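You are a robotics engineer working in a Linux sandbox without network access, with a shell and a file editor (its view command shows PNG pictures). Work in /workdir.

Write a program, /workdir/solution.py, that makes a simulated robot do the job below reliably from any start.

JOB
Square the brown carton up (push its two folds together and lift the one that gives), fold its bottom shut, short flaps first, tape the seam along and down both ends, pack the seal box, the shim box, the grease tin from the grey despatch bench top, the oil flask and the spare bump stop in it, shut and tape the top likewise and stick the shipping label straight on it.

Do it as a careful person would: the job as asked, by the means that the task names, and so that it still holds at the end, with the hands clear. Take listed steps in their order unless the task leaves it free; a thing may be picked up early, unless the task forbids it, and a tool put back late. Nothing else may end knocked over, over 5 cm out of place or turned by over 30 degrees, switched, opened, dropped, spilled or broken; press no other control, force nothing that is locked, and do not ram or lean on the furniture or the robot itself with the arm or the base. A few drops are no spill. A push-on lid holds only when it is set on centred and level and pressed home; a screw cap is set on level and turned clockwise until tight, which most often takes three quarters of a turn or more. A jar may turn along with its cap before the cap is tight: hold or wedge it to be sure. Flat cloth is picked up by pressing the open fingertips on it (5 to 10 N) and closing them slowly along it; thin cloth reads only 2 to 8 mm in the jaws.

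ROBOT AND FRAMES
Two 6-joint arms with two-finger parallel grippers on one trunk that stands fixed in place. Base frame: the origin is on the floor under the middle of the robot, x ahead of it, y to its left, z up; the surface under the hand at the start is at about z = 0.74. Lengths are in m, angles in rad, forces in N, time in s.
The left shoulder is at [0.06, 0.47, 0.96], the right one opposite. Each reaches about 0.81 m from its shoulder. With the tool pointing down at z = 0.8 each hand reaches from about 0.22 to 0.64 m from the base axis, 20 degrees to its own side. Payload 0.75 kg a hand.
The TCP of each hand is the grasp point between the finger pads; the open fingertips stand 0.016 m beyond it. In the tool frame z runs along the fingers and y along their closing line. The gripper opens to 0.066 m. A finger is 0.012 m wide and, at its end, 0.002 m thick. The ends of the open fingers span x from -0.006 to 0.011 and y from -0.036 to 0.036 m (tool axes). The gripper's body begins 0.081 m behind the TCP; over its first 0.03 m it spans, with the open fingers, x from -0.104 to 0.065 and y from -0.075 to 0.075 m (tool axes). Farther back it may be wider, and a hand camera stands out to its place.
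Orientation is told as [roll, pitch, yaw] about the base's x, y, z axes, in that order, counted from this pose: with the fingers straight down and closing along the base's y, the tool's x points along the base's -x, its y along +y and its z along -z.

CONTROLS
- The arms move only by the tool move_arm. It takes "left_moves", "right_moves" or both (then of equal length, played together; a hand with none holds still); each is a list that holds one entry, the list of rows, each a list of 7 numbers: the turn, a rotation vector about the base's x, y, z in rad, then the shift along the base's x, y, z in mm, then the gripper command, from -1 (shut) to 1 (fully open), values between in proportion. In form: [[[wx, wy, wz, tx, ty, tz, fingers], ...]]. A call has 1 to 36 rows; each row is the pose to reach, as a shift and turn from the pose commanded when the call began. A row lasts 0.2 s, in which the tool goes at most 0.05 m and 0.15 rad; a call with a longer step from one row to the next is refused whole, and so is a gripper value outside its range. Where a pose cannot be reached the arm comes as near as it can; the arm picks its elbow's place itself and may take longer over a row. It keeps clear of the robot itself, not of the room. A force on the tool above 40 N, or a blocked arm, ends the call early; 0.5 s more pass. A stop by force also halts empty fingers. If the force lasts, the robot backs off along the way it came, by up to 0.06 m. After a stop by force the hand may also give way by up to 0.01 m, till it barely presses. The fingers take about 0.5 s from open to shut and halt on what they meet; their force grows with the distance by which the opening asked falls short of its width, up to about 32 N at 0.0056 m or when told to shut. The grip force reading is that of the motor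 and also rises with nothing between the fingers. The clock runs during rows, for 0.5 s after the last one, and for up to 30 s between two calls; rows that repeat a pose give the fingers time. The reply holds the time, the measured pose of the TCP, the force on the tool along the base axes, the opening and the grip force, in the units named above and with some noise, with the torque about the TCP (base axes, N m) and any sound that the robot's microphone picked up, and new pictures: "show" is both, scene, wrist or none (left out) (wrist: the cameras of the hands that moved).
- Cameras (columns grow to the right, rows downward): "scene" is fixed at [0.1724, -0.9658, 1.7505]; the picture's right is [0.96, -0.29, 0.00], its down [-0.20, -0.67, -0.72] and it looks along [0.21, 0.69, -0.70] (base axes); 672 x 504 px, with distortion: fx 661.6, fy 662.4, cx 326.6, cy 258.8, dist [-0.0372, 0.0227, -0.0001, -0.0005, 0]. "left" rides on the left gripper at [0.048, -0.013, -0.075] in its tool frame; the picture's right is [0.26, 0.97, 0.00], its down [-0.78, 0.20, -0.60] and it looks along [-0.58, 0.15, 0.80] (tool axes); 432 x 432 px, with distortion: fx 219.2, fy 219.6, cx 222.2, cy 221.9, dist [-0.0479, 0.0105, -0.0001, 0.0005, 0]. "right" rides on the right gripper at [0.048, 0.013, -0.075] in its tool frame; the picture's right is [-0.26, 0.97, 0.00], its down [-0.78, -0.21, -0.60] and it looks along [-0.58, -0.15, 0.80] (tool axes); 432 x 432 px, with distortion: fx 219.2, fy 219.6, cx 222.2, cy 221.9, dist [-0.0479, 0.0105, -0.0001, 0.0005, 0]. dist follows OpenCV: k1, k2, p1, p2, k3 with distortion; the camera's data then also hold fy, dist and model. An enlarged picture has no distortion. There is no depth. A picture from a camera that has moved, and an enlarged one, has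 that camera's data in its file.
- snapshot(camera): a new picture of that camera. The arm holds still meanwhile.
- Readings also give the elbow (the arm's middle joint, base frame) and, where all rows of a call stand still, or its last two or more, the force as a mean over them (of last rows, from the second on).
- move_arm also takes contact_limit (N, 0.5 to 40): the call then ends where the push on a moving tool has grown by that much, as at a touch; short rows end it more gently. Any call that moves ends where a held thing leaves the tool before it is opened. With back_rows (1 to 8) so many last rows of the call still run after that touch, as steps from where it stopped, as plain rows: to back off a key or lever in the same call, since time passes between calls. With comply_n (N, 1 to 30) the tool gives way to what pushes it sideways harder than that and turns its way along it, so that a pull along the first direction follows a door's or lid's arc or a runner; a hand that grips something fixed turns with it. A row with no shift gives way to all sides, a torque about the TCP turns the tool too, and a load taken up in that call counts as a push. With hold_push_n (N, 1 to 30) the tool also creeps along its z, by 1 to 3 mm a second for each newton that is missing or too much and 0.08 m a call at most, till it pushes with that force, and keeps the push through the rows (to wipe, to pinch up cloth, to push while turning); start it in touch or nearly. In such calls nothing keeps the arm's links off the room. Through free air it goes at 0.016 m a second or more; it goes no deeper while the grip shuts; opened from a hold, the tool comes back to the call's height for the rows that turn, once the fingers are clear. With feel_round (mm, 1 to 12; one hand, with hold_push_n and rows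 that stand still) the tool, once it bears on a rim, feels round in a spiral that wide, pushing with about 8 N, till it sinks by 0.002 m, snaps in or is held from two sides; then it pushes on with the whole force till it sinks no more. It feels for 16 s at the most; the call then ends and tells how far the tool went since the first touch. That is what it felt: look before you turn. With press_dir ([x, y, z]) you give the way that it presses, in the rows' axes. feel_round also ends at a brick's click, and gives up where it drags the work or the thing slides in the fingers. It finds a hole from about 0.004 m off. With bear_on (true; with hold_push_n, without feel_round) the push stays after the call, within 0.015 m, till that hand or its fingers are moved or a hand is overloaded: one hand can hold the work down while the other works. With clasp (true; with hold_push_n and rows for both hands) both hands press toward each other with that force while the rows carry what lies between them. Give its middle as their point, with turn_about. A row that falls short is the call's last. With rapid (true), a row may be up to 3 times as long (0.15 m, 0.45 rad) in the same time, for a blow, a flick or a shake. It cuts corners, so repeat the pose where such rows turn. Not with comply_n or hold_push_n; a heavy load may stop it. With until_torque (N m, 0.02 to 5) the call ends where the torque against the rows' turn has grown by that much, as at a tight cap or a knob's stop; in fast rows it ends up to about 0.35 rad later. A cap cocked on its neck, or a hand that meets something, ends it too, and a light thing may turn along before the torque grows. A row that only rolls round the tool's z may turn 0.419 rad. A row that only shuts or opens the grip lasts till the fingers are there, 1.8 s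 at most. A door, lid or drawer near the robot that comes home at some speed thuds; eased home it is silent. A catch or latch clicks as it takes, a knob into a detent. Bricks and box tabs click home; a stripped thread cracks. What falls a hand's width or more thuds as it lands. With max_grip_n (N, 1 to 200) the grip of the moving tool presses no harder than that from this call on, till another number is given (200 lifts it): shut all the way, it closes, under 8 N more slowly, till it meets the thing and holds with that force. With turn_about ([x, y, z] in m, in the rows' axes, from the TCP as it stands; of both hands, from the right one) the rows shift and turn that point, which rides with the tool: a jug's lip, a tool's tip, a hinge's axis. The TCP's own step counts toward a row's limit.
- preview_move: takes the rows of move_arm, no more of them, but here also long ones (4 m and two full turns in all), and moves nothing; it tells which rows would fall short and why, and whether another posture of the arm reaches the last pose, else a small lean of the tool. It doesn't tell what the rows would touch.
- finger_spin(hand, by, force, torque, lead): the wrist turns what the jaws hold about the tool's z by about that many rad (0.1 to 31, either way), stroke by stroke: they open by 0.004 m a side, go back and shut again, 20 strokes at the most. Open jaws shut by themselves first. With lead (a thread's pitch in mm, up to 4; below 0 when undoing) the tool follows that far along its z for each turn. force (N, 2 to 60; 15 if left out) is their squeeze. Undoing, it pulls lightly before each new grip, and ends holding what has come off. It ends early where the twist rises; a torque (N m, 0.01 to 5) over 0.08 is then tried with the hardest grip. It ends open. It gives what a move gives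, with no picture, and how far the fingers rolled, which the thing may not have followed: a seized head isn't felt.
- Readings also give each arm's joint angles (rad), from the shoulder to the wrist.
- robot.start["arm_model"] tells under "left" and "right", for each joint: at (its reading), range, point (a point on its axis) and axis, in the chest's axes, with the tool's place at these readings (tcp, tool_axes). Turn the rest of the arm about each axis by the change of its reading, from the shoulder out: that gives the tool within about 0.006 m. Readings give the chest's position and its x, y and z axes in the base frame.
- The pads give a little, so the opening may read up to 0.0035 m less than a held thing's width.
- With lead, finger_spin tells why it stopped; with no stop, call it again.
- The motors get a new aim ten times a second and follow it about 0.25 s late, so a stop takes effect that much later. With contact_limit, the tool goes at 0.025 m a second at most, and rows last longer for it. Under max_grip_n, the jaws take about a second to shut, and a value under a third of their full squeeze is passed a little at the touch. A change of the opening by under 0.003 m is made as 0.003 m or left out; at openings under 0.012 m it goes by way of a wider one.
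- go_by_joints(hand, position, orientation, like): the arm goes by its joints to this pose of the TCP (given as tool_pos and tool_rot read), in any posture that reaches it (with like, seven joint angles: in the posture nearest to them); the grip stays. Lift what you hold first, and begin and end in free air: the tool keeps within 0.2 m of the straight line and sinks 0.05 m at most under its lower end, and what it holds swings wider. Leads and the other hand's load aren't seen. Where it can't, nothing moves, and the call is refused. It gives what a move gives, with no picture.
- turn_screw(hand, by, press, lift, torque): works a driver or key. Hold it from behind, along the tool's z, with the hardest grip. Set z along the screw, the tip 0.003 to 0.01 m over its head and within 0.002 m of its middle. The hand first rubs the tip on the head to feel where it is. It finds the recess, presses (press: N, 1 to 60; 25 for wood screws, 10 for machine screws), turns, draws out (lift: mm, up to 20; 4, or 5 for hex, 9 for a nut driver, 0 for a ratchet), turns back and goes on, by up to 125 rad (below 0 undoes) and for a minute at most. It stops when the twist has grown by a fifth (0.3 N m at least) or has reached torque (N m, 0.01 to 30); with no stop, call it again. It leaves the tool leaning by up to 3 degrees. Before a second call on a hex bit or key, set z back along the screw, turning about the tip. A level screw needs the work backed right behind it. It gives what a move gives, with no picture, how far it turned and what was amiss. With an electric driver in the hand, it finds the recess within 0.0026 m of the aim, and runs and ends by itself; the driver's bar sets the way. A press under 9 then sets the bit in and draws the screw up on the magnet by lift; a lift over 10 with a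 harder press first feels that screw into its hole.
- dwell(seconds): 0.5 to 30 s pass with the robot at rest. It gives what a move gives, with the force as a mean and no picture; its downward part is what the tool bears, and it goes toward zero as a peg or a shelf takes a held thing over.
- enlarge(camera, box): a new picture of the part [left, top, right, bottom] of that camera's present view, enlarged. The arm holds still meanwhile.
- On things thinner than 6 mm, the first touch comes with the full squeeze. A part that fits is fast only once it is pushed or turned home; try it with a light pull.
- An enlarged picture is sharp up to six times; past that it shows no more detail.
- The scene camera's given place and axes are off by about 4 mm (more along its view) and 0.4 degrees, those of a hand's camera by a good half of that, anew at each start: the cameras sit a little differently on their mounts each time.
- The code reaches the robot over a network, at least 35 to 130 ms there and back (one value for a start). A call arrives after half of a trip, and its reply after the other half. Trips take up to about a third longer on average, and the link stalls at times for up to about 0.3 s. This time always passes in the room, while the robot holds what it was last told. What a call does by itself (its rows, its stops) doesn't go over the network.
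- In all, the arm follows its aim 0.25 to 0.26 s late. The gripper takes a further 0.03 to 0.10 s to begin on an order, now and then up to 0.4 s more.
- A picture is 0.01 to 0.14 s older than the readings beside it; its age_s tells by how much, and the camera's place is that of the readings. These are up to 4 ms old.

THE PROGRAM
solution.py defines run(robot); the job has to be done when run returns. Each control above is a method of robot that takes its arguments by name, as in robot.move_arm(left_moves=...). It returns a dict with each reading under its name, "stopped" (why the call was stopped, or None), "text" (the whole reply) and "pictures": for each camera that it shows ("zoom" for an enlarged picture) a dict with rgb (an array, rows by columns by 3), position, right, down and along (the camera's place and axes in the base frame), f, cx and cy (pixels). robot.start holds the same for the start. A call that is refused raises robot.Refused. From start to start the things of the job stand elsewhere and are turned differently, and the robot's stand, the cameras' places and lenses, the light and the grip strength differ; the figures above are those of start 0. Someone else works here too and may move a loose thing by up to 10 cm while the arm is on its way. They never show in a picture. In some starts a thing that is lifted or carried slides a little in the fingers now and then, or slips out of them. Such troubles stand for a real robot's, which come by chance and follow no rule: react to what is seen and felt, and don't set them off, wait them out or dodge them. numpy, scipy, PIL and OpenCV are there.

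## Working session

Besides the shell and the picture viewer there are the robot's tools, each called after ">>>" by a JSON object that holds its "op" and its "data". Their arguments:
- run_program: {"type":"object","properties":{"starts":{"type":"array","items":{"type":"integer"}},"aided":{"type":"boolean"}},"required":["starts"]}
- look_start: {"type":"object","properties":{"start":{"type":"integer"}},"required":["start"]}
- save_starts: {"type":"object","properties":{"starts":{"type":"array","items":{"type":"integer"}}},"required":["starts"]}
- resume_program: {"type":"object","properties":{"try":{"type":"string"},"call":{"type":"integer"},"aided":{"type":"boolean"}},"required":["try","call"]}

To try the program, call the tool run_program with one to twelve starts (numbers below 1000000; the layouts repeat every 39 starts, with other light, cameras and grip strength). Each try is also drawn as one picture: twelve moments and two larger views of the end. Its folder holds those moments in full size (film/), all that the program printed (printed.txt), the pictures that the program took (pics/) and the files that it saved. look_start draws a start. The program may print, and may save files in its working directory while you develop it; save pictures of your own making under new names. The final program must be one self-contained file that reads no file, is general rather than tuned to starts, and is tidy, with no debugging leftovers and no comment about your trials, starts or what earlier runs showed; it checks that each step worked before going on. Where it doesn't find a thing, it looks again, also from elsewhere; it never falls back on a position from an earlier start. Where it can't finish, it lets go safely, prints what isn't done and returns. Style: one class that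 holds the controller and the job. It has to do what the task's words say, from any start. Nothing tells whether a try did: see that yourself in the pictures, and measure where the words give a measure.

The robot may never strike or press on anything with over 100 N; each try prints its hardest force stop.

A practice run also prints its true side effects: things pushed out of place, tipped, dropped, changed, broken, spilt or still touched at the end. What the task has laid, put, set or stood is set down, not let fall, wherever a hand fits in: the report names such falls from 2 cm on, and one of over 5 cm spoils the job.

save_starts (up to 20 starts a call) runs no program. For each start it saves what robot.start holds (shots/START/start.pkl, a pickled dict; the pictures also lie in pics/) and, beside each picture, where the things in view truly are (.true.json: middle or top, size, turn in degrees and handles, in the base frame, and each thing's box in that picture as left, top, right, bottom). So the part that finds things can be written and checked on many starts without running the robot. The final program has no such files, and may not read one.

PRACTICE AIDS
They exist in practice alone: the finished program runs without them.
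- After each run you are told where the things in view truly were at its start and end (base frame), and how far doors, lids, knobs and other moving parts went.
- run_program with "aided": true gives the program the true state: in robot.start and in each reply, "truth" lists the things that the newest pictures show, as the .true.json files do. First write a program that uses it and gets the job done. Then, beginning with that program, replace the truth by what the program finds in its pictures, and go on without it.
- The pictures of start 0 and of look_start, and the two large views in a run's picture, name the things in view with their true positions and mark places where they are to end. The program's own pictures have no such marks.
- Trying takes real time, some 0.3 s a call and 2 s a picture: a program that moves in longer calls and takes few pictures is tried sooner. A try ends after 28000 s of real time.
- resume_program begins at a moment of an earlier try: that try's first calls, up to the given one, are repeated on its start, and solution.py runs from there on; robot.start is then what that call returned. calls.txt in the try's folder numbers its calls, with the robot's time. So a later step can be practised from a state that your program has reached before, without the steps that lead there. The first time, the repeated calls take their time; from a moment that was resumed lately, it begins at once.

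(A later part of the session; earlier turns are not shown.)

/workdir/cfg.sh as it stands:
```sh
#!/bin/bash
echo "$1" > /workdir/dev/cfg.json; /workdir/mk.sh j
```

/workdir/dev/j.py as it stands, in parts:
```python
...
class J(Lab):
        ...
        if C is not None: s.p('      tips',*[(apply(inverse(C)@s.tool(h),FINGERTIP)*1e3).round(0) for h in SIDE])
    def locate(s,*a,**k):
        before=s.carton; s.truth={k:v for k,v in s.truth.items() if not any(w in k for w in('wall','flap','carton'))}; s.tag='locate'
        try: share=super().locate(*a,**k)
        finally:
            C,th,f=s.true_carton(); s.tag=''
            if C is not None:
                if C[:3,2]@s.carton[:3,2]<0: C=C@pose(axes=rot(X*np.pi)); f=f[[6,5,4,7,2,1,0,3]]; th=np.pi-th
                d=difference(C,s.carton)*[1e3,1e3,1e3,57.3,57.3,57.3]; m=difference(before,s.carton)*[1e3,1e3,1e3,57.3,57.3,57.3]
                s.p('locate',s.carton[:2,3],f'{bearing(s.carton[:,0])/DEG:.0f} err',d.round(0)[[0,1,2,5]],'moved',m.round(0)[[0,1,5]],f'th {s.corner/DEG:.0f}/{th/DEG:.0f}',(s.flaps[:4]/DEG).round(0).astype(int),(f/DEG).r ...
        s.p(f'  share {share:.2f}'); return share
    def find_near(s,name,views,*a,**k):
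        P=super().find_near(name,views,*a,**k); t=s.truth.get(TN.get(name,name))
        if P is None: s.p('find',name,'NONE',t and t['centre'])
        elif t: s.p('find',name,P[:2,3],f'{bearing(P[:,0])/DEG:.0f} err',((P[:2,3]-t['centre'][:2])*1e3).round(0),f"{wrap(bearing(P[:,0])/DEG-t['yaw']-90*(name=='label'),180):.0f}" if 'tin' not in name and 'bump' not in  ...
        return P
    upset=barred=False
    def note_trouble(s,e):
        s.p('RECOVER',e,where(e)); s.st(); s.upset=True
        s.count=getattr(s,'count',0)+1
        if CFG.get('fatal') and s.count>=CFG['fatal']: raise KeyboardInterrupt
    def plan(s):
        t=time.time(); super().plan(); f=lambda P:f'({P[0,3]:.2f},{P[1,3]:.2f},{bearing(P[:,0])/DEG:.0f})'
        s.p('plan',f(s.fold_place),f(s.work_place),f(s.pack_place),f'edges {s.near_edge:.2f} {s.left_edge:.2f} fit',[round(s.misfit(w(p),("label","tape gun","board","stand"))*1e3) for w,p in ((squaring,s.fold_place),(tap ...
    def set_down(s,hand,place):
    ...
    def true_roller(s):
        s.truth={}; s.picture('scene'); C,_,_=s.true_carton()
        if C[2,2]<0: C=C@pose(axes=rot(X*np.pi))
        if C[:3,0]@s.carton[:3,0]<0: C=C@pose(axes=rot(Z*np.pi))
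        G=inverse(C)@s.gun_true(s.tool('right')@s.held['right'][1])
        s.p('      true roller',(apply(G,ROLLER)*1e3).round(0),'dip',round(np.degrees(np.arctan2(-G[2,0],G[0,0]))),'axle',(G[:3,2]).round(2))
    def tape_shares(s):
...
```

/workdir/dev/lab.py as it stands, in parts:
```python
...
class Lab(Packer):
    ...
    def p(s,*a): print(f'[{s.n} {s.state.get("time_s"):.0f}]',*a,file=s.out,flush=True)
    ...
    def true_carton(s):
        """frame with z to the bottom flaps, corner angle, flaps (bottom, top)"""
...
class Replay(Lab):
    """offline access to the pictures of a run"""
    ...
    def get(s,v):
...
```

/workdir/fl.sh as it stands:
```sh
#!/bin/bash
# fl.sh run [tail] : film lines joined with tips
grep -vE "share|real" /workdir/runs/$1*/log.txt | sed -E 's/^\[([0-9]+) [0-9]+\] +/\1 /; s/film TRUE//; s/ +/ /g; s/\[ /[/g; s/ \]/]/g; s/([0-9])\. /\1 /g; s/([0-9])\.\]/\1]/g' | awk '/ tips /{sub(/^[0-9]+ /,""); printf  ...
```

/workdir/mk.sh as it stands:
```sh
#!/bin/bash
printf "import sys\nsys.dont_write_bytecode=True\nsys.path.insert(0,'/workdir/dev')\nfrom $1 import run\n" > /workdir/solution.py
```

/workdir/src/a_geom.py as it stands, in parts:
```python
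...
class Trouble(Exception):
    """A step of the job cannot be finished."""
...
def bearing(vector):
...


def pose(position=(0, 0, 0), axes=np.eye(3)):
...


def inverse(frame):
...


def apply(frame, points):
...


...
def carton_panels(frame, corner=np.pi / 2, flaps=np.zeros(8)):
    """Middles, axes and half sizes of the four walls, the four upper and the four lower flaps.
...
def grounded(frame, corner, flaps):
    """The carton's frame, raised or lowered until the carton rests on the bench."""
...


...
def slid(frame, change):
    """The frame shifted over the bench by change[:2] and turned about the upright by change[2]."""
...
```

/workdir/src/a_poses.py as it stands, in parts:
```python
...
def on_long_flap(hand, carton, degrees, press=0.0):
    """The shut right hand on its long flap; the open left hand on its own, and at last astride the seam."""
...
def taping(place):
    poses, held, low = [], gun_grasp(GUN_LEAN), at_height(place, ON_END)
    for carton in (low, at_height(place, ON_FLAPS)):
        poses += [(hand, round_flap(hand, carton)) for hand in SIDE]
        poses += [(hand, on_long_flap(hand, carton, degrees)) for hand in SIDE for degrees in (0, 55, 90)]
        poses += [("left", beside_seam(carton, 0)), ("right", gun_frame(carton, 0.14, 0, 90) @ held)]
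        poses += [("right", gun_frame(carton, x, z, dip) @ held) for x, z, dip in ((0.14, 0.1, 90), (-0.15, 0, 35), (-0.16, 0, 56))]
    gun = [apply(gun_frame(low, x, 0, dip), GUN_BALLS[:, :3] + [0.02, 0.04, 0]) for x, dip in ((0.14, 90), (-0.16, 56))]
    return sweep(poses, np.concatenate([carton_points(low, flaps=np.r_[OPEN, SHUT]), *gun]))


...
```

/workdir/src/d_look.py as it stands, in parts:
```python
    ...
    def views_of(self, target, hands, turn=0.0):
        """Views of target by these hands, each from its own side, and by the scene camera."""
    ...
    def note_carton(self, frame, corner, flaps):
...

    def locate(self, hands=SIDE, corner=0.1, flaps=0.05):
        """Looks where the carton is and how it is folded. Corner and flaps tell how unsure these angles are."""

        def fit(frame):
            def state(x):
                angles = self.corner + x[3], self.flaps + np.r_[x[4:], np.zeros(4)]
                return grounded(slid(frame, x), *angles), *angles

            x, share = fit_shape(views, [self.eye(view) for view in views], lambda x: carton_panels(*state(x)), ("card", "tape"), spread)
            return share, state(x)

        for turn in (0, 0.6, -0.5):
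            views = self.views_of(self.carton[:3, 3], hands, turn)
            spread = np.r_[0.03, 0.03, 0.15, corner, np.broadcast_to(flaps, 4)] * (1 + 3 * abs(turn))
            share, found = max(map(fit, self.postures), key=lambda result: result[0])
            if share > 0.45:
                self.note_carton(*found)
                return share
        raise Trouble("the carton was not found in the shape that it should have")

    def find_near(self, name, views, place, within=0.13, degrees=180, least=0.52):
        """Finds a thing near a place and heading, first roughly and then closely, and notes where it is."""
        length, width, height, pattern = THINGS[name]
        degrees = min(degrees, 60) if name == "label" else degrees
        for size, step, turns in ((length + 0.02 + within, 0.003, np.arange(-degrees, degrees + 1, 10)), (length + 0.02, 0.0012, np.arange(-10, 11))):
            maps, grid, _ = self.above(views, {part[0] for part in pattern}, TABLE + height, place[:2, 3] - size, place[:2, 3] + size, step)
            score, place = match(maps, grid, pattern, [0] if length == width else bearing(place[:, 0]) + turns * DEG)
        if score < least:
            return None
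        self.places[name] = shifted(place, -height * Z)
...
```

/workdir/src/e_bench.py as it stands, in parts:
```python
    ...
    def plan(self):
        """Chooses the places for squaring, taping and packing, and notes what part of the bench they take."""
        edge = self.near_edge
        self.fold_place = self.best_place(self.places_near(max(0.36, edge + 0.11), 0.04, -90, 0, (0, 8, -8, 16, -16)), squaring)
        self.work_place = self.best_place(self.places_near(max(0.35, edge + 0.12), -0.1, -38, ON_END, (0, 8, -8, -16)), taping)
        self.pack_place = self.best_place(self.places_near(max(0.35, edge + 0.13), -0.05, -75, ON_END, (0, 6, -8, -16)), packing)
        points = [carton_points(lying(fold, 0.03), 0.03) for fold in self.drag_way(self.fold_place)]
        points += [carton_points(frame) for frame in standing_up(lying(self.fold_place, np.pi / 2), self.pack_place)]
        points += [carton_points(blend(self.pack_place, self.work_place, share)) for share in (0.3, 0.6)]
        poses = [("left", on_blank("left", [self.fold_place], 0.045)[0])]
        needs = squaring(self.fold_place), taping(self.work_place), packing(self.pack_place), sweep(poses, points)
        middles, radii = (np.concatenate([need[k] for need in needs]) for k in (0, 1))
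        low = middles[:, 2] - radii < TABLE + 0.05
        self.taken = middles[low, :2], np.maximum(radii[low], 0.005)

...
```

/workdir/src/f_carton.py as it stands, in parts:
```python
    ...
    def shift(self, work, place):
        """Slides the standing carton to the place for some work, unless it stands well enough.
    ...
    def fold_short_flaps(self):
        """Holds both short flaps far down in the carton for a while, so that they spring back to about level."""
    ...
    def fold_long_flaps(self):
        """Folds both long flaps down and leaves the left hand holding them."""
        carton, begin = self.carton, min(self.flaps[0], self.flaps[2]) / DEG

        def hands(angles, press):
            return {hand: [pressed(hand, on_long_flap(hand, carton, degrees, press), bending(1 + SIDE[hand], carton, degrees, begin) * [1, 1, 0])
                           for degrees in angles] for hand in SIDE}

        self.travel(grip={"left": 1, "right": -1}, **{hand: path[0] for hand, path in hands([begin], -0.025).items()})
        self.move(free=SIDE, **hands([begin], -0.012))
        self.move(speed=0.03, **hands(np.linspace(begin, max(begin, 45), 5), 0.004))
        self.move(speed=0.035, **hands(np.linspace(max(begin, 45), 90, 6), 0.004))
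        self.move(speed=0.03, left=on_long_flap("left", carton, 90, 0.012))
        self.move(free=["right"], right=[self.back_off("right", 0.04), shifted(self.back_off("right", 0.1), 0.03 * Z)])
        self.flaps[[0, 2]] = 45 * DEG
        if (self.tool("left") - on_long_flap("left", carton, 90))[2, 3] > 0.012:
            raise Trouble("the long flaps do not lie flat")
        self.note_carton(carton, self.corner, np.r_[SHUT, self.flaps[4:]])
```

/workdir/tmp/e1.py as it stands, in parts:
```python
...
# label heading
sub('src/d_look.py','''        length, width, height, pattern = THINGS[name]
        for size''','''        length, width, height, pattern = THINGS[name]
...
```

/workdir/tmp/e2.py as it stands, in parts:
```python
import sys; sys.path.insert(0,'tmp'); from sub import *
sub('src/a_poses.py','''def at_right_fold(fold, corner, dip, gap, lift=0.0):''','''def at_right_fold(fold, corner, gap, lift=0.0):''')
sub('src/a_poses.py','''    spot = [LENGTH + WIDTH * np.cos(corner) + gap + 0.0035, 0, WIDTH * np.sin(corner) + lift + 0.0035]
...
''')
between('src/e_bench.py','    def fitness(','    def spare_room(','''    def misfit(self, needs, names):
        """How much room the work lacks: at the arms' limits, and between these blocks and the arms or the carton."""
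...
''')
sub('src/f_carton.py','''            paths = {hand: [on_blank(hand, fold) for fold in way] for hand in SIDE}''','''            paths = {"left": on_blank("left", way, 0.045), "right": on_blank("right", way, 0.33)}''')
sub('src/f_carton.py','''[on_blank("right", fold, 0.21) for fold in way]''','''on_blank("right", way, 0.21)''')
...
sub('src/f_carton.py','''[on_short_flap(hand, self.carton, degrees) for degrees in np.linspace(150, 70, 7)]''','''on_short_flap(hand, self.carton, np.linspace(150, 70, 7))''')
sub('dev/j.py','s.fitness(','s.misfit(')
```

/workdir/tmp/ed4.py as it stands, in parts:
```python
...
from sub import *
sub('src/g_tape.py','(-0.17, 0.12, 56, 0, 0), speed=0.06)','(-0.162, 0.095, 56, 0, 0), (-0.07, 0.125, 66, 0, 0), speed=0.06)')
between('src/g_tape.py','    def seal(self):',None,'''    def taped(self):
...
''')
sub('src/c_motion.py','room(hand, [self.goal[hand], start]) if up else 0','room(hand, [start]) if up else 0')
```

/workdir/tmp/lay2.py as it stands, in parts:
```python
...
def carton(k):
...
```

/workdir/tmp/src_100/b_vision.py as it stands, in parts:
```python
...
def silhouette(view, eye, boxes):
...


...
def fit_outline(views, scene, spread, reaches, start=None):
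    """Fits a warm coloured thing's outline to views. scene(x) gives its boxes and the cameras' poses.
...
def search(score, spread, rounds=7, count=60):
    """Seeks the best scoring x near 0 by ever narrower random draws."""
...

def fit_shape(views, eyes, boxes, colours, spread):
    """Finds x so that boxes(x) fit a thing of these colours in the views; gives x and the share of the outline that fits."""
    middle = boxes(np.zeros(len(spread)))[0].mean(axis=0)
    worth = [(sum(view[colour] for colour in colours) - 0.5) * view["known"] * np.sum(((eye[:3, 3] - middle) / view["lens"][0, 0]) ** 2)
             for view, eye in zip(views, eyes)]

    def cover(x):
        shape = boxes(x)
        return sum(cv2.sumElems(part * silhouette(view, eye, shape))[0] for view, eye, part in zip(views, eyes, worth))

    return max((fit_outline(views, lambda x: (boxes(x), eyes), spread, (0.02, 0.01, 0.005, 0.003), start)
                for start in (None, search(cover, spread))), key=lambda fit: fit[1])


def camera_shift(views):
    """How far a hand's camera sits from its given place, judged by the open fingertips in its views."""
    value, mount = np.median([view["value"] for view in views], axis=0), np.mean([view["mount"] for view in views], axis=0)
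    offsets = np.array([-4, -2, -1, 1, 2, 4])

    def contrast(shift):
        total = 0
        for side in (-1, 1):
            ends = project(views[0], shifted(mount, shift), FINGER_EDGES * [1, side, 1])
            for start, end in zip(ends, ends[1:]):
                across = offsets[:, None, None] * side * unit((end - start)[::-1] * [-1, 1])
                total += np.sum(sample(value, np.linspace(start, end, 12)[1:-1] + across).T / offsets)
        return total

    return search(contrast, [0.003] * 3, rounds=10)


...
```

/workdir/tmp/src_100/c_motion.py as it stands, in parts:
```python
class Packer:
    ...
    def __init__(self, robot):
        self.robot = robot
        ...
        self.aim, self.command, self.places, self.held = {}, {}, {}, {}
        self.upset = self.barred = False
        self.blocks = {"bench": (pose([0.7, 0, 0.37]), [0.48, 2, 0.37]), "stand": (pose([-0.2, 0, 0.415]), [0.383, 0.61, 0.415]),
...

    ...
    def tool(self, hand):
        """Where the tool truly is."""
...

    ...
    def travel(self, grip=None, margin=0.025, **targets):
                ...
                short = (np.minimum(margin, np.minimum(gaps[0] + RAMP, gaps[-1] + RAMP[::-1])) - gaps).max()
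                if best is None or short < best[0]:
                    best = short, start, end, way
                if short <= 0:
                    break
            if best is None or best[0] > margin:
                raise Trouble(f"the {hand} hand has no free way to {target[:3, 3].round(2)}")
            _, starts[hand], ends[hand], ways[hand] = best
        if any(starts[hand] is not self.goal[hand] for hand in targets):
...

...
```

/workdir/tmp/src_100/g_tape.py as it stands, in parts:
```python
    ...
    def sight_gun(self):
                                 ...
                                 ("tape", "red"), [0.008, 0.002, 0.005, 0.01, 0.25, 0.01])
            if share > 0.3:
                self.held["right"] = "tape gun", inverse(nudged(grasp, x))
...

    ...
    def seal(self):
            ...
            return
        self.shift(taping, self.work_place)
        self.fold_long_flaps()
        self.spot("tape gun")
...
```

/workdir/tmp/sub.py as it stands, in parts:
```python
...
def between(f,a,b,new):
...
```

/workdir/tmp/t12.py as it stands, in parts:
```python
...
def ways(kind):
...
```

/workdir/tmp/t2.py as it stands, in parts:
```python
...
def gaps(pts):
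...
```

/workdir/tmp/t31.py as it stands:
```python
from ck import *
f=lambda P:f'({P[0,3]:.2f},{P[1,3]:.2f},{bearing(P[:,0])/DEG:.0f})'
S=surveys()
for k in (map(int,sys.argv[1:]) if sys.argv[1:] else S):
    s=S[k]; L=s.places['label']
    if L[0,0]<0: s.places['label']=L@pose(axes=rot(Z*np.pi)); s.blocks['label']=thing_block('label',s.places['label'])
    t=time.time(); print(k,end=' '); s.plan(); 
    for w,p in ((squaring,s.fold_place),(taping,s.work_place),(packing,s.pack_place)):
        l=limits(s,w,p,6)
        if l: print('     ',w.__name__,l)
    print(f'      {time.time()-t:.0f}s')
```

```bash
cd /workdir; cat > dev/p5.py <<'E'
def stop(s,*a): raise KeyboardInterrupt
J.take_gun=stop; J.spot=stop
E
./cfg.sh '{"resume":["100_start25","short2"],"stop":"top","fatal":1,"film":["fold_long_flaps","travel"],"split":{"fold_long_flaps":2},"patch":"p5","verbose":["top"],"r":0.17}'
```

```text
(no output)
```

>>> {"op": "resume_program", "data": {"try": "100_start25", "call": 597, "aided": true}}

```text
start 25: the program ran to its end; ended at 1068 s after 50 calls; force stops 0; side effects: none; picture: runs/104_start25/film.png
truly, at the start (base frame, m): seal box middle [0.442, 0.228, 0.756], turned -107.0 degrees; brown carton inside top [0.479, -0.172, 0.828], turned -84.0 degrees; shim box middle [0.398, 0.067, 0.751], turned -97.0 degrees; grease tin middle [0.484, 0.124, 0.753], turned -28.0 degrees; oil flask middle [0.558, 0.219, 0.755], turned 172.0 degrees; spare bump stop middle [0.541, 0.007, 0.76], turned 117.0 degrees; shipping label middle [0.674, 0.161, 0.815], turned -79.0 degrees; brown carton front bottom flap middle [0.43, -0.177, 0.742], turned to 0.0 degrees (shut 90.0, open 0.0); brown carton left bottom flap middle [0.431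, -0.142, 0.749], turned to 0.0 degrees (shut 90.0, open 0.0); brown carton back bottom flap middle [0.447, -0.346, 0.752], turned to 0.0 degrees (shut 90.0, open 0.0); brown carton left wall middle [0.52, -0.133, 0.749], turned to 2.0 degrees (shut 90.0, open 0.0); brown carton right bottom flap middle [0.455, -0.381, 0.745], turned to -0.0 degrees (shut 90.0, open 0.0); brown carton back wall middle [0.541, -0.337, 0.752], turned to 178.0 degrees (shut 90.0, open 0.0); brown carton right wall middle [0.544, -0.372, 0.745], turned to 2.0 degrees (shut 90.0, open 0.0); brown carton left top flap middle [0.61, -0.124, 0.749], turned to 0.0 degrees (shut 90.0, open 0.0); brown carton front top flap middle [0.617, -0.158, 0.742], turned to 0.0 degrees (shut 90.0, open 0.0)
truly, at the end (base frame, m): brown carton middle [0.435, 0.072, 0.792], turned -23.0 degrees; seal box middle [0.384, -0.052, 0.761], turned -22.0 degrees; brown carton inside top [0.401, -0.007, 0.748], turned -23.0 degrees; shim box middle [0.462, -0.081, 0.758], turned -25.0 degrees; grease tin middle [0.387, -0.062, 0.79], turned -8.0 degrees; oil flask middle [0.426, 0.032, 0.76], turned 152.0 degrees; spare bump stop middle [0.436, 0.024, 0.796], turned -91.0 degrees; shipping label middle [0.674, 0.161, 0.815], turned -79.0 degrees; brown carton back top flap middle [0.371, -0.095, 0.886], turned to -7.5 degrees (shut 90.0, open 0.0); brown carton left top flap middle [0.332, 0.023, 0.839], turned to 90.3 degrees (shut 90.0, open 0.0); brown carton back wall middle [0.373, -0.09, 0.792], turned to 92.2 degrees (shut 90.0, open 0.0); brown carton right top flap middle [0.476, -0.041, 0.841], turned to 87.1 degrees (shut 90.0, open 0.0); brown carton back bottom flap middle [0.39, -0.05, 0.742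], turned to 90.0 degrees (shut 90.0, open 0.0); brown carton front top flap middle [0.438, 0.079, 0.886], turned to -9.9 degrees (shut 90.0, open 0.0); brown carton left bottom flap middle [0.332, 0.023, 0.745], turned to 89.7 degrees (shut 90.0, open 0.0); brown carton left wall middle [0.292, 0.039, 0.792], turned to 87.8 degrees (shut 90.0, open 0.0)
truly, parts that move: brown carton front bottom flap turns from 90 (shut) to 0 (open) degrees: 0 at the start, 0 to 90.3 on the way, 90 at the end; brown carton left bottom flap turns from 90 (shut) to 0 (open) degrees: 0 at the start, 0 to 145.6 on the way, 89.7 at the end; brown carton back bottom flap turns from 90 (shut) to 0 (open) degrees: 0 at the start, 0 to 90.3 on the way, 90 at the end; brown carton left wall turns from 90 (shut) to 0 (open) degrees: 2 at the start, 2 to 135 on the way, 87.8 at the end; brown carton right bottom flap turns from 90 (shut) to 0 (open) degrees: -0 at the start, -0 to 157.7 on the way, 89.7 at the end; brown carton back wall turns from 90 (shut) to 0 (open) degrees: 178 at the start, 45 to 178 on the way, 92.2 at the end; brown carton right wall turns from 90 (shut) to 0 (open) degrees: 2 at the start, 2 to 135 on the way, 87.8 at the end; brown carton left top flap turns from 90 (shut) to 0 (open) degrees: 0 at the start, 0 to 148.9 on the way, 90.3 at the end
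```

```bash
cd /workdir; ./fl.sh 104 30 200
```

```text
603 tow 0.1763 L [0.302 0.068 0.9] e[-0 -2 2] F[-4 6 2] o0.0660 R [0.38 -0.104 0.896] e[-4 0 -3] F[-4 -4 2] o0.0656
604 tow 0.1830 L [0.301 0.072 0.896] e[-1 1 -3] F[0 0 3] o0.0377 R [0.387 -0.104 0.901] e[4 0 2] F[2 2 -3] o0.0357
605 tow 0.1796 L [0.29 -0.081 0.898] e[-0 -1 0] F[-3 14 0] o0.0061 R [0.443 -0.198 0.9] e[1 2 2] F[-11 -5 0] o0.0065
606 tow 0.1791 L [0.289 -0.082 0.899] e[-0 -2 0] F[-2 3 2] o0.0332 R [0.443 -0.198 0.9] e[1 1 2] F[-4 -1 -1] o0.0332
607 tow 0.2520 L [0.255 -0.068 0.949] e[-1 -1 -3] F[3 -13 -3] o0.0332 R [0.466 -0.229 0.955] e[3 -0 2] F[0 0 -5] o0.0332
609 [0.412 -0.053 0.792] -37.6 z [-0 0 -1] th88 b[? ? 90 90] t[-10 88 -7 91] tips [-144 -62 -280] [9 165 -280]
611 [0.412 -0.053 0.792] -37.6 z [-0 0 -1] th88 b[? ? 90 90] t[-10 88 -7 91] tips [-142 -61 -229] [10 166 -229]
618 [0.412 -0.052 0.792] -37.6 z [0 0.01 -1] th88 b[90 ? ? 90] t[-10 88 -7 91] tips [-145 48 -231] [-18 163 -230]
623 locate [0.408 -0.054] -37 err [-5 -1 2 0] moved [-20 6 1] th 92/92 [-6 89 -9 88] [-7 88 -10 91 90 90 90 90]
625 [0.412 -0.053 0.793] -37.6 z [-0 -0 -1] th88 b[? 90 90 90] t[-10 88 -7 91] tips [-143 43 -277] [-19 164 -228]
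627 [0.418 -0.017 0.793] -50.9 z [-0 0 -1] th88 b[90 ? 90 90] t[-10 87 -7 91] tips [-25 -49 -108] [57 149 -153]
629 [0.418 -0.017 0.793] -50.8 z [-0 0 -1] th88 b[90 ? 90 90] t[-11 87 -7 91] tips [-25 -48 -102] [57 148 -105]
630 fold_long_flaps 0.1891 L [0.428 0.026 0.916] e[1 -2 2] F[-6 8 0] o0.0660 R [0.348 -0.153 0.91] e[-1 -0 -1] F[-8 -5 -2] o0.0002
631 [0.418 -0.017 0.793] -50.9 z [-0 0 -1] th88 b[90 ? 90 90] t[-10 87 -7 91] tips [-19 -36 -109] [53 139 -105]
632 fold_long_flaps 0.1199 L [0.398 -0.005 0.917] e[1 -0 -1] F[-5 8 1] o0.0660 R [0.366 -0.131 0.914] e[-2 -3 -2] F[-9 -7 -1] o0.0000
633 [0.418 -0.016 0.793] -50.8 z [-0 0 -1] th88 b[90 ? 90 90] t[-10 87 -2 91] tips [-14 8 -110] [46 112 -108]
634 fold_long_flaps 0.0748 L [0.384 -0.021 0.912] e[3 3 -3] F[1 -1 5] o0.0660 R [0.384 -0.111 0.908] e[1 -3 -0] F[-9 -10 1] o0.0000
635 [0.43 -0.001 0.793] -43.4 z [-0 0 -1] th88 b[90 ? 90 90] t[-10 87 -2 90] tips [-12 50 -106] [33 109 -102]
636 fold_long_flaps 0.0629 L [0.385 -0.023 0.909] e[7 4 -0] F[0 2 5] o0.0658 R [0.391 -0.102 0.9] e[1 -2 0] F[-11 -10 1] o0.0000
637 [0.429 0.014 0.792] -35.5 z [-0.01 -0 -1] th88 b[? ? 90 90] t[-10 87 -6 90] tips [-8 61 -103] [26 113 -94]
638 fold_long_flaps 0.0591 L [0.388 -0.022 0.904] e[9 6 0] F[2 2 4] o0.0656 R [0.395 -0.097 0.892] e[1 -3 -0] F[-8 -8 3] o0.0000
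639 [0.429 0.015 0.793] -33.5 z [-0 -0 -1] th88 b[? 90 90 90] t[-10 87 -4 90] tips [-6 60 -98] [25 109 -86]
640 fold_long_flaps 0.0521 L [0.392 -0.027 0.888] e[15 7 5] F[-3 10 3] o0.0656 R [0.4 -0.093 0.876] e[2 -4 0] F[-8 -10 3] o0.0000
641 [0.415 0.021 0.793] -21.6 z [0 -0 -1] th88 b[? 90 90 90] t[-10 87 -4 90] tips [4 58 -81] [21 105 -70]
642 fold_long_flaps 0.0608 L [0.403 -0.025 0.874] e[23 10 15] F[-3 16 13] o0.0644 R [0.404 -0.096 0.859] e[5 -9 -1] F[-2 -7 6] o0.0000
643 [0.413 0.025 0.793] -18.2 z [0 -0 -1] th88 b[90 90 90 ?] t[-10 87 -10 90] tips [14 53 -67] [23 112 -53]
644 fold_long_flaps 0.0596 L [0.403 -0.028 0.873] e[23 7 22] F[1 6 20] o0.0643 R [0.405 -0.097 0.858] e[5 -10 -1] F[-2 -8 6] o0.0000
645 [0.413 0.025 0.793] -17.8 z [0 0 -1] th88 b[90 90 90 ?] t[-10 87 -12 90] tips [14 56 -67] [23 113 -52]
646 fold_long_flaps 0.1545 L [0.381 -0.035 0.85] e[1 -0 -1] F[1 -1 3] o0.0660 R [0.418 -0.13 0.977] e[-2 -1 -1] F[-1 0 -5] o0.0002
647 [0.404 -0.009 0.793] -23.0 z [0 0 -1] th88 b[90 90 90 90] t[-10 87 -8 90] tips [-3 35 -43] [53 101 -171]
```

```bash
cd /workdir; cat > tmp/e3.py <<'E'
import sys; sys.path.insert(0,'tmp'); from sub import *
sub('src/c_motion.py','''                if best is None or short < best[0]:
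                    best = short, start, end, way
                if short <= 0:
                    break
            if best is None or best[0] > margin:
                raise Trouble(f"the {hand} hand has no free way to {target[:3, 3].round(2)}")
            _, starts[hand], ends[hand], ways[hand] = best''','''                lack = max(short, 0) + np.maximum(0.01 - gaps[[0, -1]], 0).sum() / 2
                if best is None or lack < best[0] - 0.001:
                    best = lack, short, start, end, way
                if lack == 0:
                    break
            if best is None or best[1] > margin:
                raise Trouble(f"the {hand} hand has no free way to {target[:3, 3].round(2)}")
            starts[hand], ends[hand], ways[hand] = best[2:]''')
E
python3 tmp/e3.py; cd tmp; cat > t32.py <<'E'
import sys; sys.path.insert(0,'/workdir/dev')
from j import *
def groups(s,tag='locate'):
    G=[]; cur=[]
    for v in s.saved:
        if v['tag']==tag:
            cur.append(v)
            if v['camera']=='scene': G.append(cur); cur=[]
    return G
def truth(s,g):
    s.truth={}
    for v in g: s.truth.update(v['truth'])
    C,th,f=s.true_carton()
    if C is not None and C[2,2]<-.5: C=C@pose(axes=rot(X*np.pi)); f=f[[6,5,4,7,2,1,0,3]]; th=np.pi-th
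    return C,th,f
def overlap(views,eyes,boxes):
    a=np.zeros(4)
    for view,eye in zip(views,eyes):
        m=silhouette(view,eye,boxes); sc=view['lens'][0,0]/np.linalg.norm(boxes[0].mean(0)-eye[:3,3])
        d=(cv2.distanceTransform(1-m,cv2.DIST_L2,3)-cv2.distanceTransform(m,cv2.DIST_L2,3))/sc
        c=np.minimum(view['card']+view['tape'],1); k=view['known']/sc**2
        i=(d<-.003)&(d>-.015); o=(d>.003)&(d<.015)
        a+=[(c*k)[i].sum(),k[i].sum(),(c*k)[o].sum(),k[o].sum()]
    return a[0]/a[1],a[2]/a[3]
if __name__=='__main__':
  for run in sys.argv[1:]:
    s=Replay(run); G=groups(s); print(run,len(G))
    for g in G[::2]:
        C,th,f=truth(s,g)
        if C is None: continue
        V=[s.get(v) for v in g]; E=[s.eye(v) for v in V]; out=[]
        for name,(C2,f2) in dict(true=(C,f),off=(slid(C,[.025,.025,.2]),f),flap=(C,np.r_[(np.pi/2-f[0]),f[1],np.pi/2-f[2],f[3:]])).items():
            sp=[.003,.003,.01] if name!='true' else [.01,.01,.05]
            B=lambda x:carton_panels(slid(C2,x),th,f2)
            x,sh=fit_outline(V,lambda x:(B(x),E),sp,(.01,.005,.003) if name=='true' else (.003,)); i,o=overlap(V,E,B(x)); out.append(f'{name} {sh:.2f} {i:.2f} {o:.2f}')
        print(g[0]['n'],len(g),round(th/DEG),(f[:4]/DEG).round().astype(int),' | '.join(out))
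E
python3 t32.py 100_start25 100_start4 | cut -c1-140
```

```text
100_start25 25
185 3 2 [0 0 0 0] true 0.84 0.99 0.02 | off 0.05 0.63 0.45 | flap 0.65 0.98 0.20
217 3 20 [0 0 0 0] true 0.79 0.98 0.03 | off 0.03 0.61 0.45 | flap 0.55 0.95 0.24
250 3 91 [0 0 0 0] true 0.70 0.94 0.04 | off 0.02 0.64 0.42 | flap 0.48 0.94 0.25
280 3 88 [ 0 96  0 88] true 0.49 0.92 0.07 | off 0.04 0.59 0.51 | flap 0.33 0.96 0.33
358 3 88 [90 96 90 90] true 0.49 0.96 0.05 | off 0.07 0.60 0.42 | flap 0.36 0.70 0.10
406 2 92 [ 5  0 -1  0] true 0.53 0.93 0.07 | off 0.05 0.53 0.33 | flap 0.41 0.95 0.25
463 2 92 [ 2  0 -1  0] true 0.57 0.93 0.08 | off 0.07 0.51 0.31 | flap 0.41 0.94 0.26
521 2 92 [ 2  0 -1  0] true 0.56 0.93 0.08 | off 0.06 0.51 0.32 | flap 0.42 0.94 0.25
546 3 92 [ -8  87 -10  91] true 0.50 0.94 0.05 | off 0.04 0.53 0.38 | flap 0.39 0.96 0.33
558 3 92 [ -8  87 -10  91] true 0.50 0.95 0.03 | off 0.08 0.58 0.42 | flap 0.39 0.96 0.27
572 3 92 [ -8  87 -10  91] true 0.58 0.95 0.06 | off 0.05 0.54 0.43 | flap 0.41 0.96 0.30
593 3 92 [ -8  88 -10  91] true 0.62 0.95 0.06 | off 0.06 0.54 0.43 | flap 0.44 0.96 0.29
614 3 92 [ -7  88 -10  91] true 0.63 0.93 0.06 | off 0.04 0.56 0.44 | flap 0.39 0.95 0.40
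100_start4 26
186 3 2 [0 0 0 0] true 0.80 1.00 0.01 | off 0.03 0.57 0.42 | flap 0.59 0.97 0.21
211 3 2 [0 0 0 0] true 0.85 0.99 0.00 | off 0.05 0.58 0.42 | flap 0.65 0.95 0.19
247 3 93 [1 0 0 0] true 0.74 0.98 0.02 | off 0.04 0.62 0.47 | flap 0.57 0.98 0.29
280 3 88 [-2 99 -2 98] true 0.58 0.91 0.04 | off 0.06 0.57 0.41 | flap 0.42 0.96 0.25
353 3 88 [90 90 90 90] true 0.69 0.97 0.04 | off 0.08 0.66 0.53 | flap 0.58 0.74 0.05
433 3 88 [90 90 90 90] true 0.65 0.97 0.05 | off 0.07 0.66 0.54 | flap 0.56 0.76 0.06
514 3 88 [90 90 90 90] true 0.67 0.97 0.04 | off 0.08 0.65 0.54 | flap 0.62 0.75 0.05
551 3 92 [ 1  0 -1  1] true 0.70 0.93 0.06 | off 0.02 0.61 0.46 | flap 0.55 0.95 0.23
614 2 92 [ 1  0 -1  1] true 0.65 0.93 0.09 | off 0.05 0.56 0.37 | flap 0.58 0.95 0.19
672 2 92 [ 1  0 -2  1] true 0.64 0.93 0.09 | off 0.03 0.56 0.37 | flap 0.57 0.95 0.19
712 3 92 [ -6   0 -10   1] true 0.71 0.96 0.04 | off 0.02 0.59 0.44 | flap 0.52 0.97 0.28
741 3 92 [-3 87 -9 88] true 0.71 0.96 0.05 | off 0.04 0.62 0.49 | flap 0.50 0.97 0.26
821 3 92 [90 90 90 90] true 0.81 0.96 0.01 | off 0.07 0.59 0.46 | flap 0.57 0.63 0.05
```

```bash
cd /workdir; cat > tmp/e4.py <<'E'
import sys; sys.path.insert(0,'tmp'); from sub import *
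between('src/b_vision.py','def fit_shape(','def camera_shift(','''def fit_shape(views, eyes, boxes, colours, spread):
    """Finds x so that boxes(x) fit a thing of these colours in the views.

    Gives x and how much more of that colour lies just inside their outline than just outside it, 1 at best.
    """
    middle = boxes(np.zeros(len(spread)))[0].mean(axis=0)
    scales = [np.linalg.norm(eye[:3, 3] - middle) / view["lens"][0, 0] for view, eye in zip(views, eyes)]
    paints = [np.minimum(sum(view[colour] for colour in colours), 1) for view in views]
    areas = [view["known"] * scale**2 for view, scale in zip(views, scales)]
    worth = [(paint - 0.5) * area for paint, area in zip(paints, areas)]

    def cover(x):
        shape = boxes(x)
        return sum(cv2.sumElems(part * silhouette(view, eye, shape))[0] for view, eye, part in zip(views, eyes, worth))

    def contrast(x):
        sums = np.full((2, 2), 1e-6)
        for view, eye, scale, paint, area in zip(views, eyes, scales, paints, areas):
            mask = silhouette(view, eye, boxes(x))
            for total, side in zip(sums, (mask, 1 - mask)):
                rim = np.abs(cv2.distanceTransform(side, cv2.DIST_L2, 3) * scale - 0.009) < 0.006
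                total += (paint * area)[rim].sum(), area[rim].sum()
        return sums[0, 0] / sums[0, 1] - sums[1, 0] / sums[1, 1]

    fits = [fit_outline(views, lambda x: (boxes(x), eyes), spread, (0.02, 0.01, 0.005, 0.003), start)
            for start in (None, search(cover, spread))]
    return max(((x, contrast(x), share) for x, share in fits), key=lambda fit: fit[1] + fit[2])[:2]


''')
between('src/d_look.py','    def locate(','    def find_near(','''    def locate(self, hands=SIDE, corner=0.1, flaps=0.05):
        """Looks where the carton is and how it is folded. Corner and flaps tell how unsure these angles are.

        If it is not as expected, it is looked at from other sides, and other places and ways of being folded are tried.
        """

        def fit(frame, upper, spread):
            def state(x):
                angles = self.corner + x[3], np.r_[np.minimum(upper + x[4:], 92 * DEG), self.flaps[4:]]
                return grounded(slid(frame, x), *angles), *angles

            x, score = fit_shape(views, [self.eye(view) for view in views], lambda x: carton_panels(*state(x)), ("card", "tape"), spread)
            return score, state(x)

        guesses = [(frame, self.flaps[:4], np.r_[0.03, 0.03, 0.15, corner, np.broadcast_to(flaps, 4)]) for frame in self.postures]
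        for turn, least in ((0, 0.8), (0.6, 0.77), (-0.5, 0.72)):
            views = self.views_of(self.carton[:3, 3], hands, turn)
            score, found = max((fit(*guess) for guess in guesses), key=lambda result: result[0])
            if score > least:
                self.note_carton(*found)
                return score
            wide = np.r_[0.05, 0.05, 0.3, 0.05 + corner, [0.2, 0.1] * 2]
            guesses = guesses[:len(self.postures)] + [(found[0], found[2][:4], wide)]
            guesses += [(slid(frame, [0, 0, angle]), self.flaps[:4], wide) for frame in self.postures for angle in (-0.7, 0, 0.7)]
            if found[0][2, 2] > 0.5:
                guesses += [(found[0], SHUT * shut, wide) for shut in ([0, 0, 0, 0], [0, 1, 0, 1], [1, 1, 1, 1])]
        raise Trouble("the carton was not found in a shape that it can have")

''')
sub('src/g_tape.py','''            x, share = fit_shape(''','''            x, score = fit_shape(''')
sub('src/g_tape.py','''            if share > 0.3:''','''            if score > 0.4:''')
sub('src/g_tape.py','''                return share
''','''                return score
''')
sub('src/f_carton.py','''        self.flaps[[0, 2]] = 45 * DEG
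        if (self.tool("left") - on_long_flap("left", carton, 90))[2, 3] > 0.012:
            raise Trouble("the long flaps do not lie flat")
        self.note_carton(carton, self.corner, np.r_[SHUT, self.flaps[4:]])''','''        self.note_carton(carton, self.corner, np.r_[SHUT, self.flaps[4:]])
        self.jammed = (self.tool("left") - on_long_flap("left", carton, 90))[2, 3] > 0.012
        if not self.jammed:
            self.locate(["right"], 0.03, 0.02)
        if self.jammed or self.flaps[[0, 2]].min() < 80 * DEG:
            raise Trouble("the long flaps do not lie flat")''')
sub('src/g_tape.py','''        self.shift(taping, self.work_place)
''','''        if self.jammed:
            self.shift(packing, self.pack_place)
            self.fold_short_flaps()
        self.shift(taping, self.work_place)
''')
sub('src/c_motion.py','self.upset = self.barred = False','self.upset = self.barred = self.jammed = False')
sub('dev/j.py','upset=barred=False','upset=barred=jammed=False')
sub('src/e_bench.py','''ON_END, (0, 8, -8, -16)), taping)''','''ON_END, (0, 8, -8, 16, -16, 24)), taping)''')
sub('src/a_poses.py','''((0.14, 0.1, 90), (-0.15, 0, 35), (-0.16, 0, 56))''','''((0.14, 0.1, 90), (-0.145, 0.06, 35), (-0.14, 0, 35), (-0.16, 0, 56))''')
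sub('dev/j.py','''        s.p('      true roller',(apply(G,ROLLER)*1e3).round(0),'dip',round(np.degrees(np.arctan2(-G[2,0],G[0,0]))),'axle',(G[:3,2]).round(2))''','''        D=inverse(s.carton)@C
        s.p('      true roller',(apply(G,ROLLER)*1e3).round(0),'dip',round(np.degrees(np.arctan2(-G[2,0],G[0,0]))),'axle',(G[:3,2]).round(2),'carton',(D[:3,3]*1e3).round(0),f'{bearing(D[:,0])/DEG:.1f}')''')
E
python3 tmp/e4.py; cd tmp; python3 t31.py 25 1 10; cat > t33.py <<'E'
from t32 import *
for run in sys.argv[1:]:
    s=Replay(run); out=[]; t=time.time()
    for g in groups(s):
        C,th,f=truth(s,g)
        if C is None: continue
        V=[s.get(v) for v in g]; E=[s.eye(v) for v in V]
        B=lambda x:carton_panels(slid(C,x),th,f)
        x,sh=fit_outline(V,lambda x:(B(x),E),[.01,.01,.05],(.01,.005,.003)); i,o=overlap(V,E,B(x)); out.append(i-o)
    print(run,np.sort(np.round(out,2))[:8],len(out))
E
python3 t33.py 100_start1 100_start2 100_start3 100_start7 100_start10 100_start12 095_start13 095_start9
```

```text
25 [63 112] plan (0.44,0.04,-90) (0.43,-0.06,-38) (0.44,0.01,-69) edges 0.33 0.35 fit [0, 23, 0]
      taping 22l:joint2 -3 25r:joint2 -1 24r:joint3 3 8l:joint2 18
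      5s
1 [63 104] plan (0.39,0.04,-90) (0.38,-0.08,-38) (0.39,-0.03,-75) edges 0.28 0.40 fit [0, 0, 0]
      packing 3l:joint2 20
      1s
10 [68 121] plan (0.32,-0.08,-90) (0.35,-0.12,-38) (0.31,-0.05,-83) edges 0.18 0.30 fit [40, 4, 4]
      squaring carton:label -12 2r:tape gun -6 carton:stand 1 carton:tape gun 10 0l:label 12 5l:label 17
      taping carton:label 17 carton:stand 19 22l:joint2 20
      packing carton:label 17 20l:joint6 19
      12s
100_start1 [0.83 0.85 0.86 0.86 0.86 0.86 0.86 0.87] 19
100_start2 [0.81 0.84 0.87 0.87 0.87 0.87 0.88 0.89] 24
100_start3 [0.83 0.85 0.86 0.86 0.86 0.86 0.86 0.86] 22
100_start7 [0.72 0.74 0.75 0.83 0.92 0.92 0.93 0.93] 27
100_start10 [0.67 0.67 0.69 0.74 0.78 0.83 0.85 0.85] 18
100_start12 [0.94 0.94 0.94] 3
095_start13 [0.86 0.87 0.9  0.9  0.91 0.91 0.91 0.92] 18
095_start9 [0.85 0.87 0.88 0.88 0.88 0.91 0.94 0.94] 9
```

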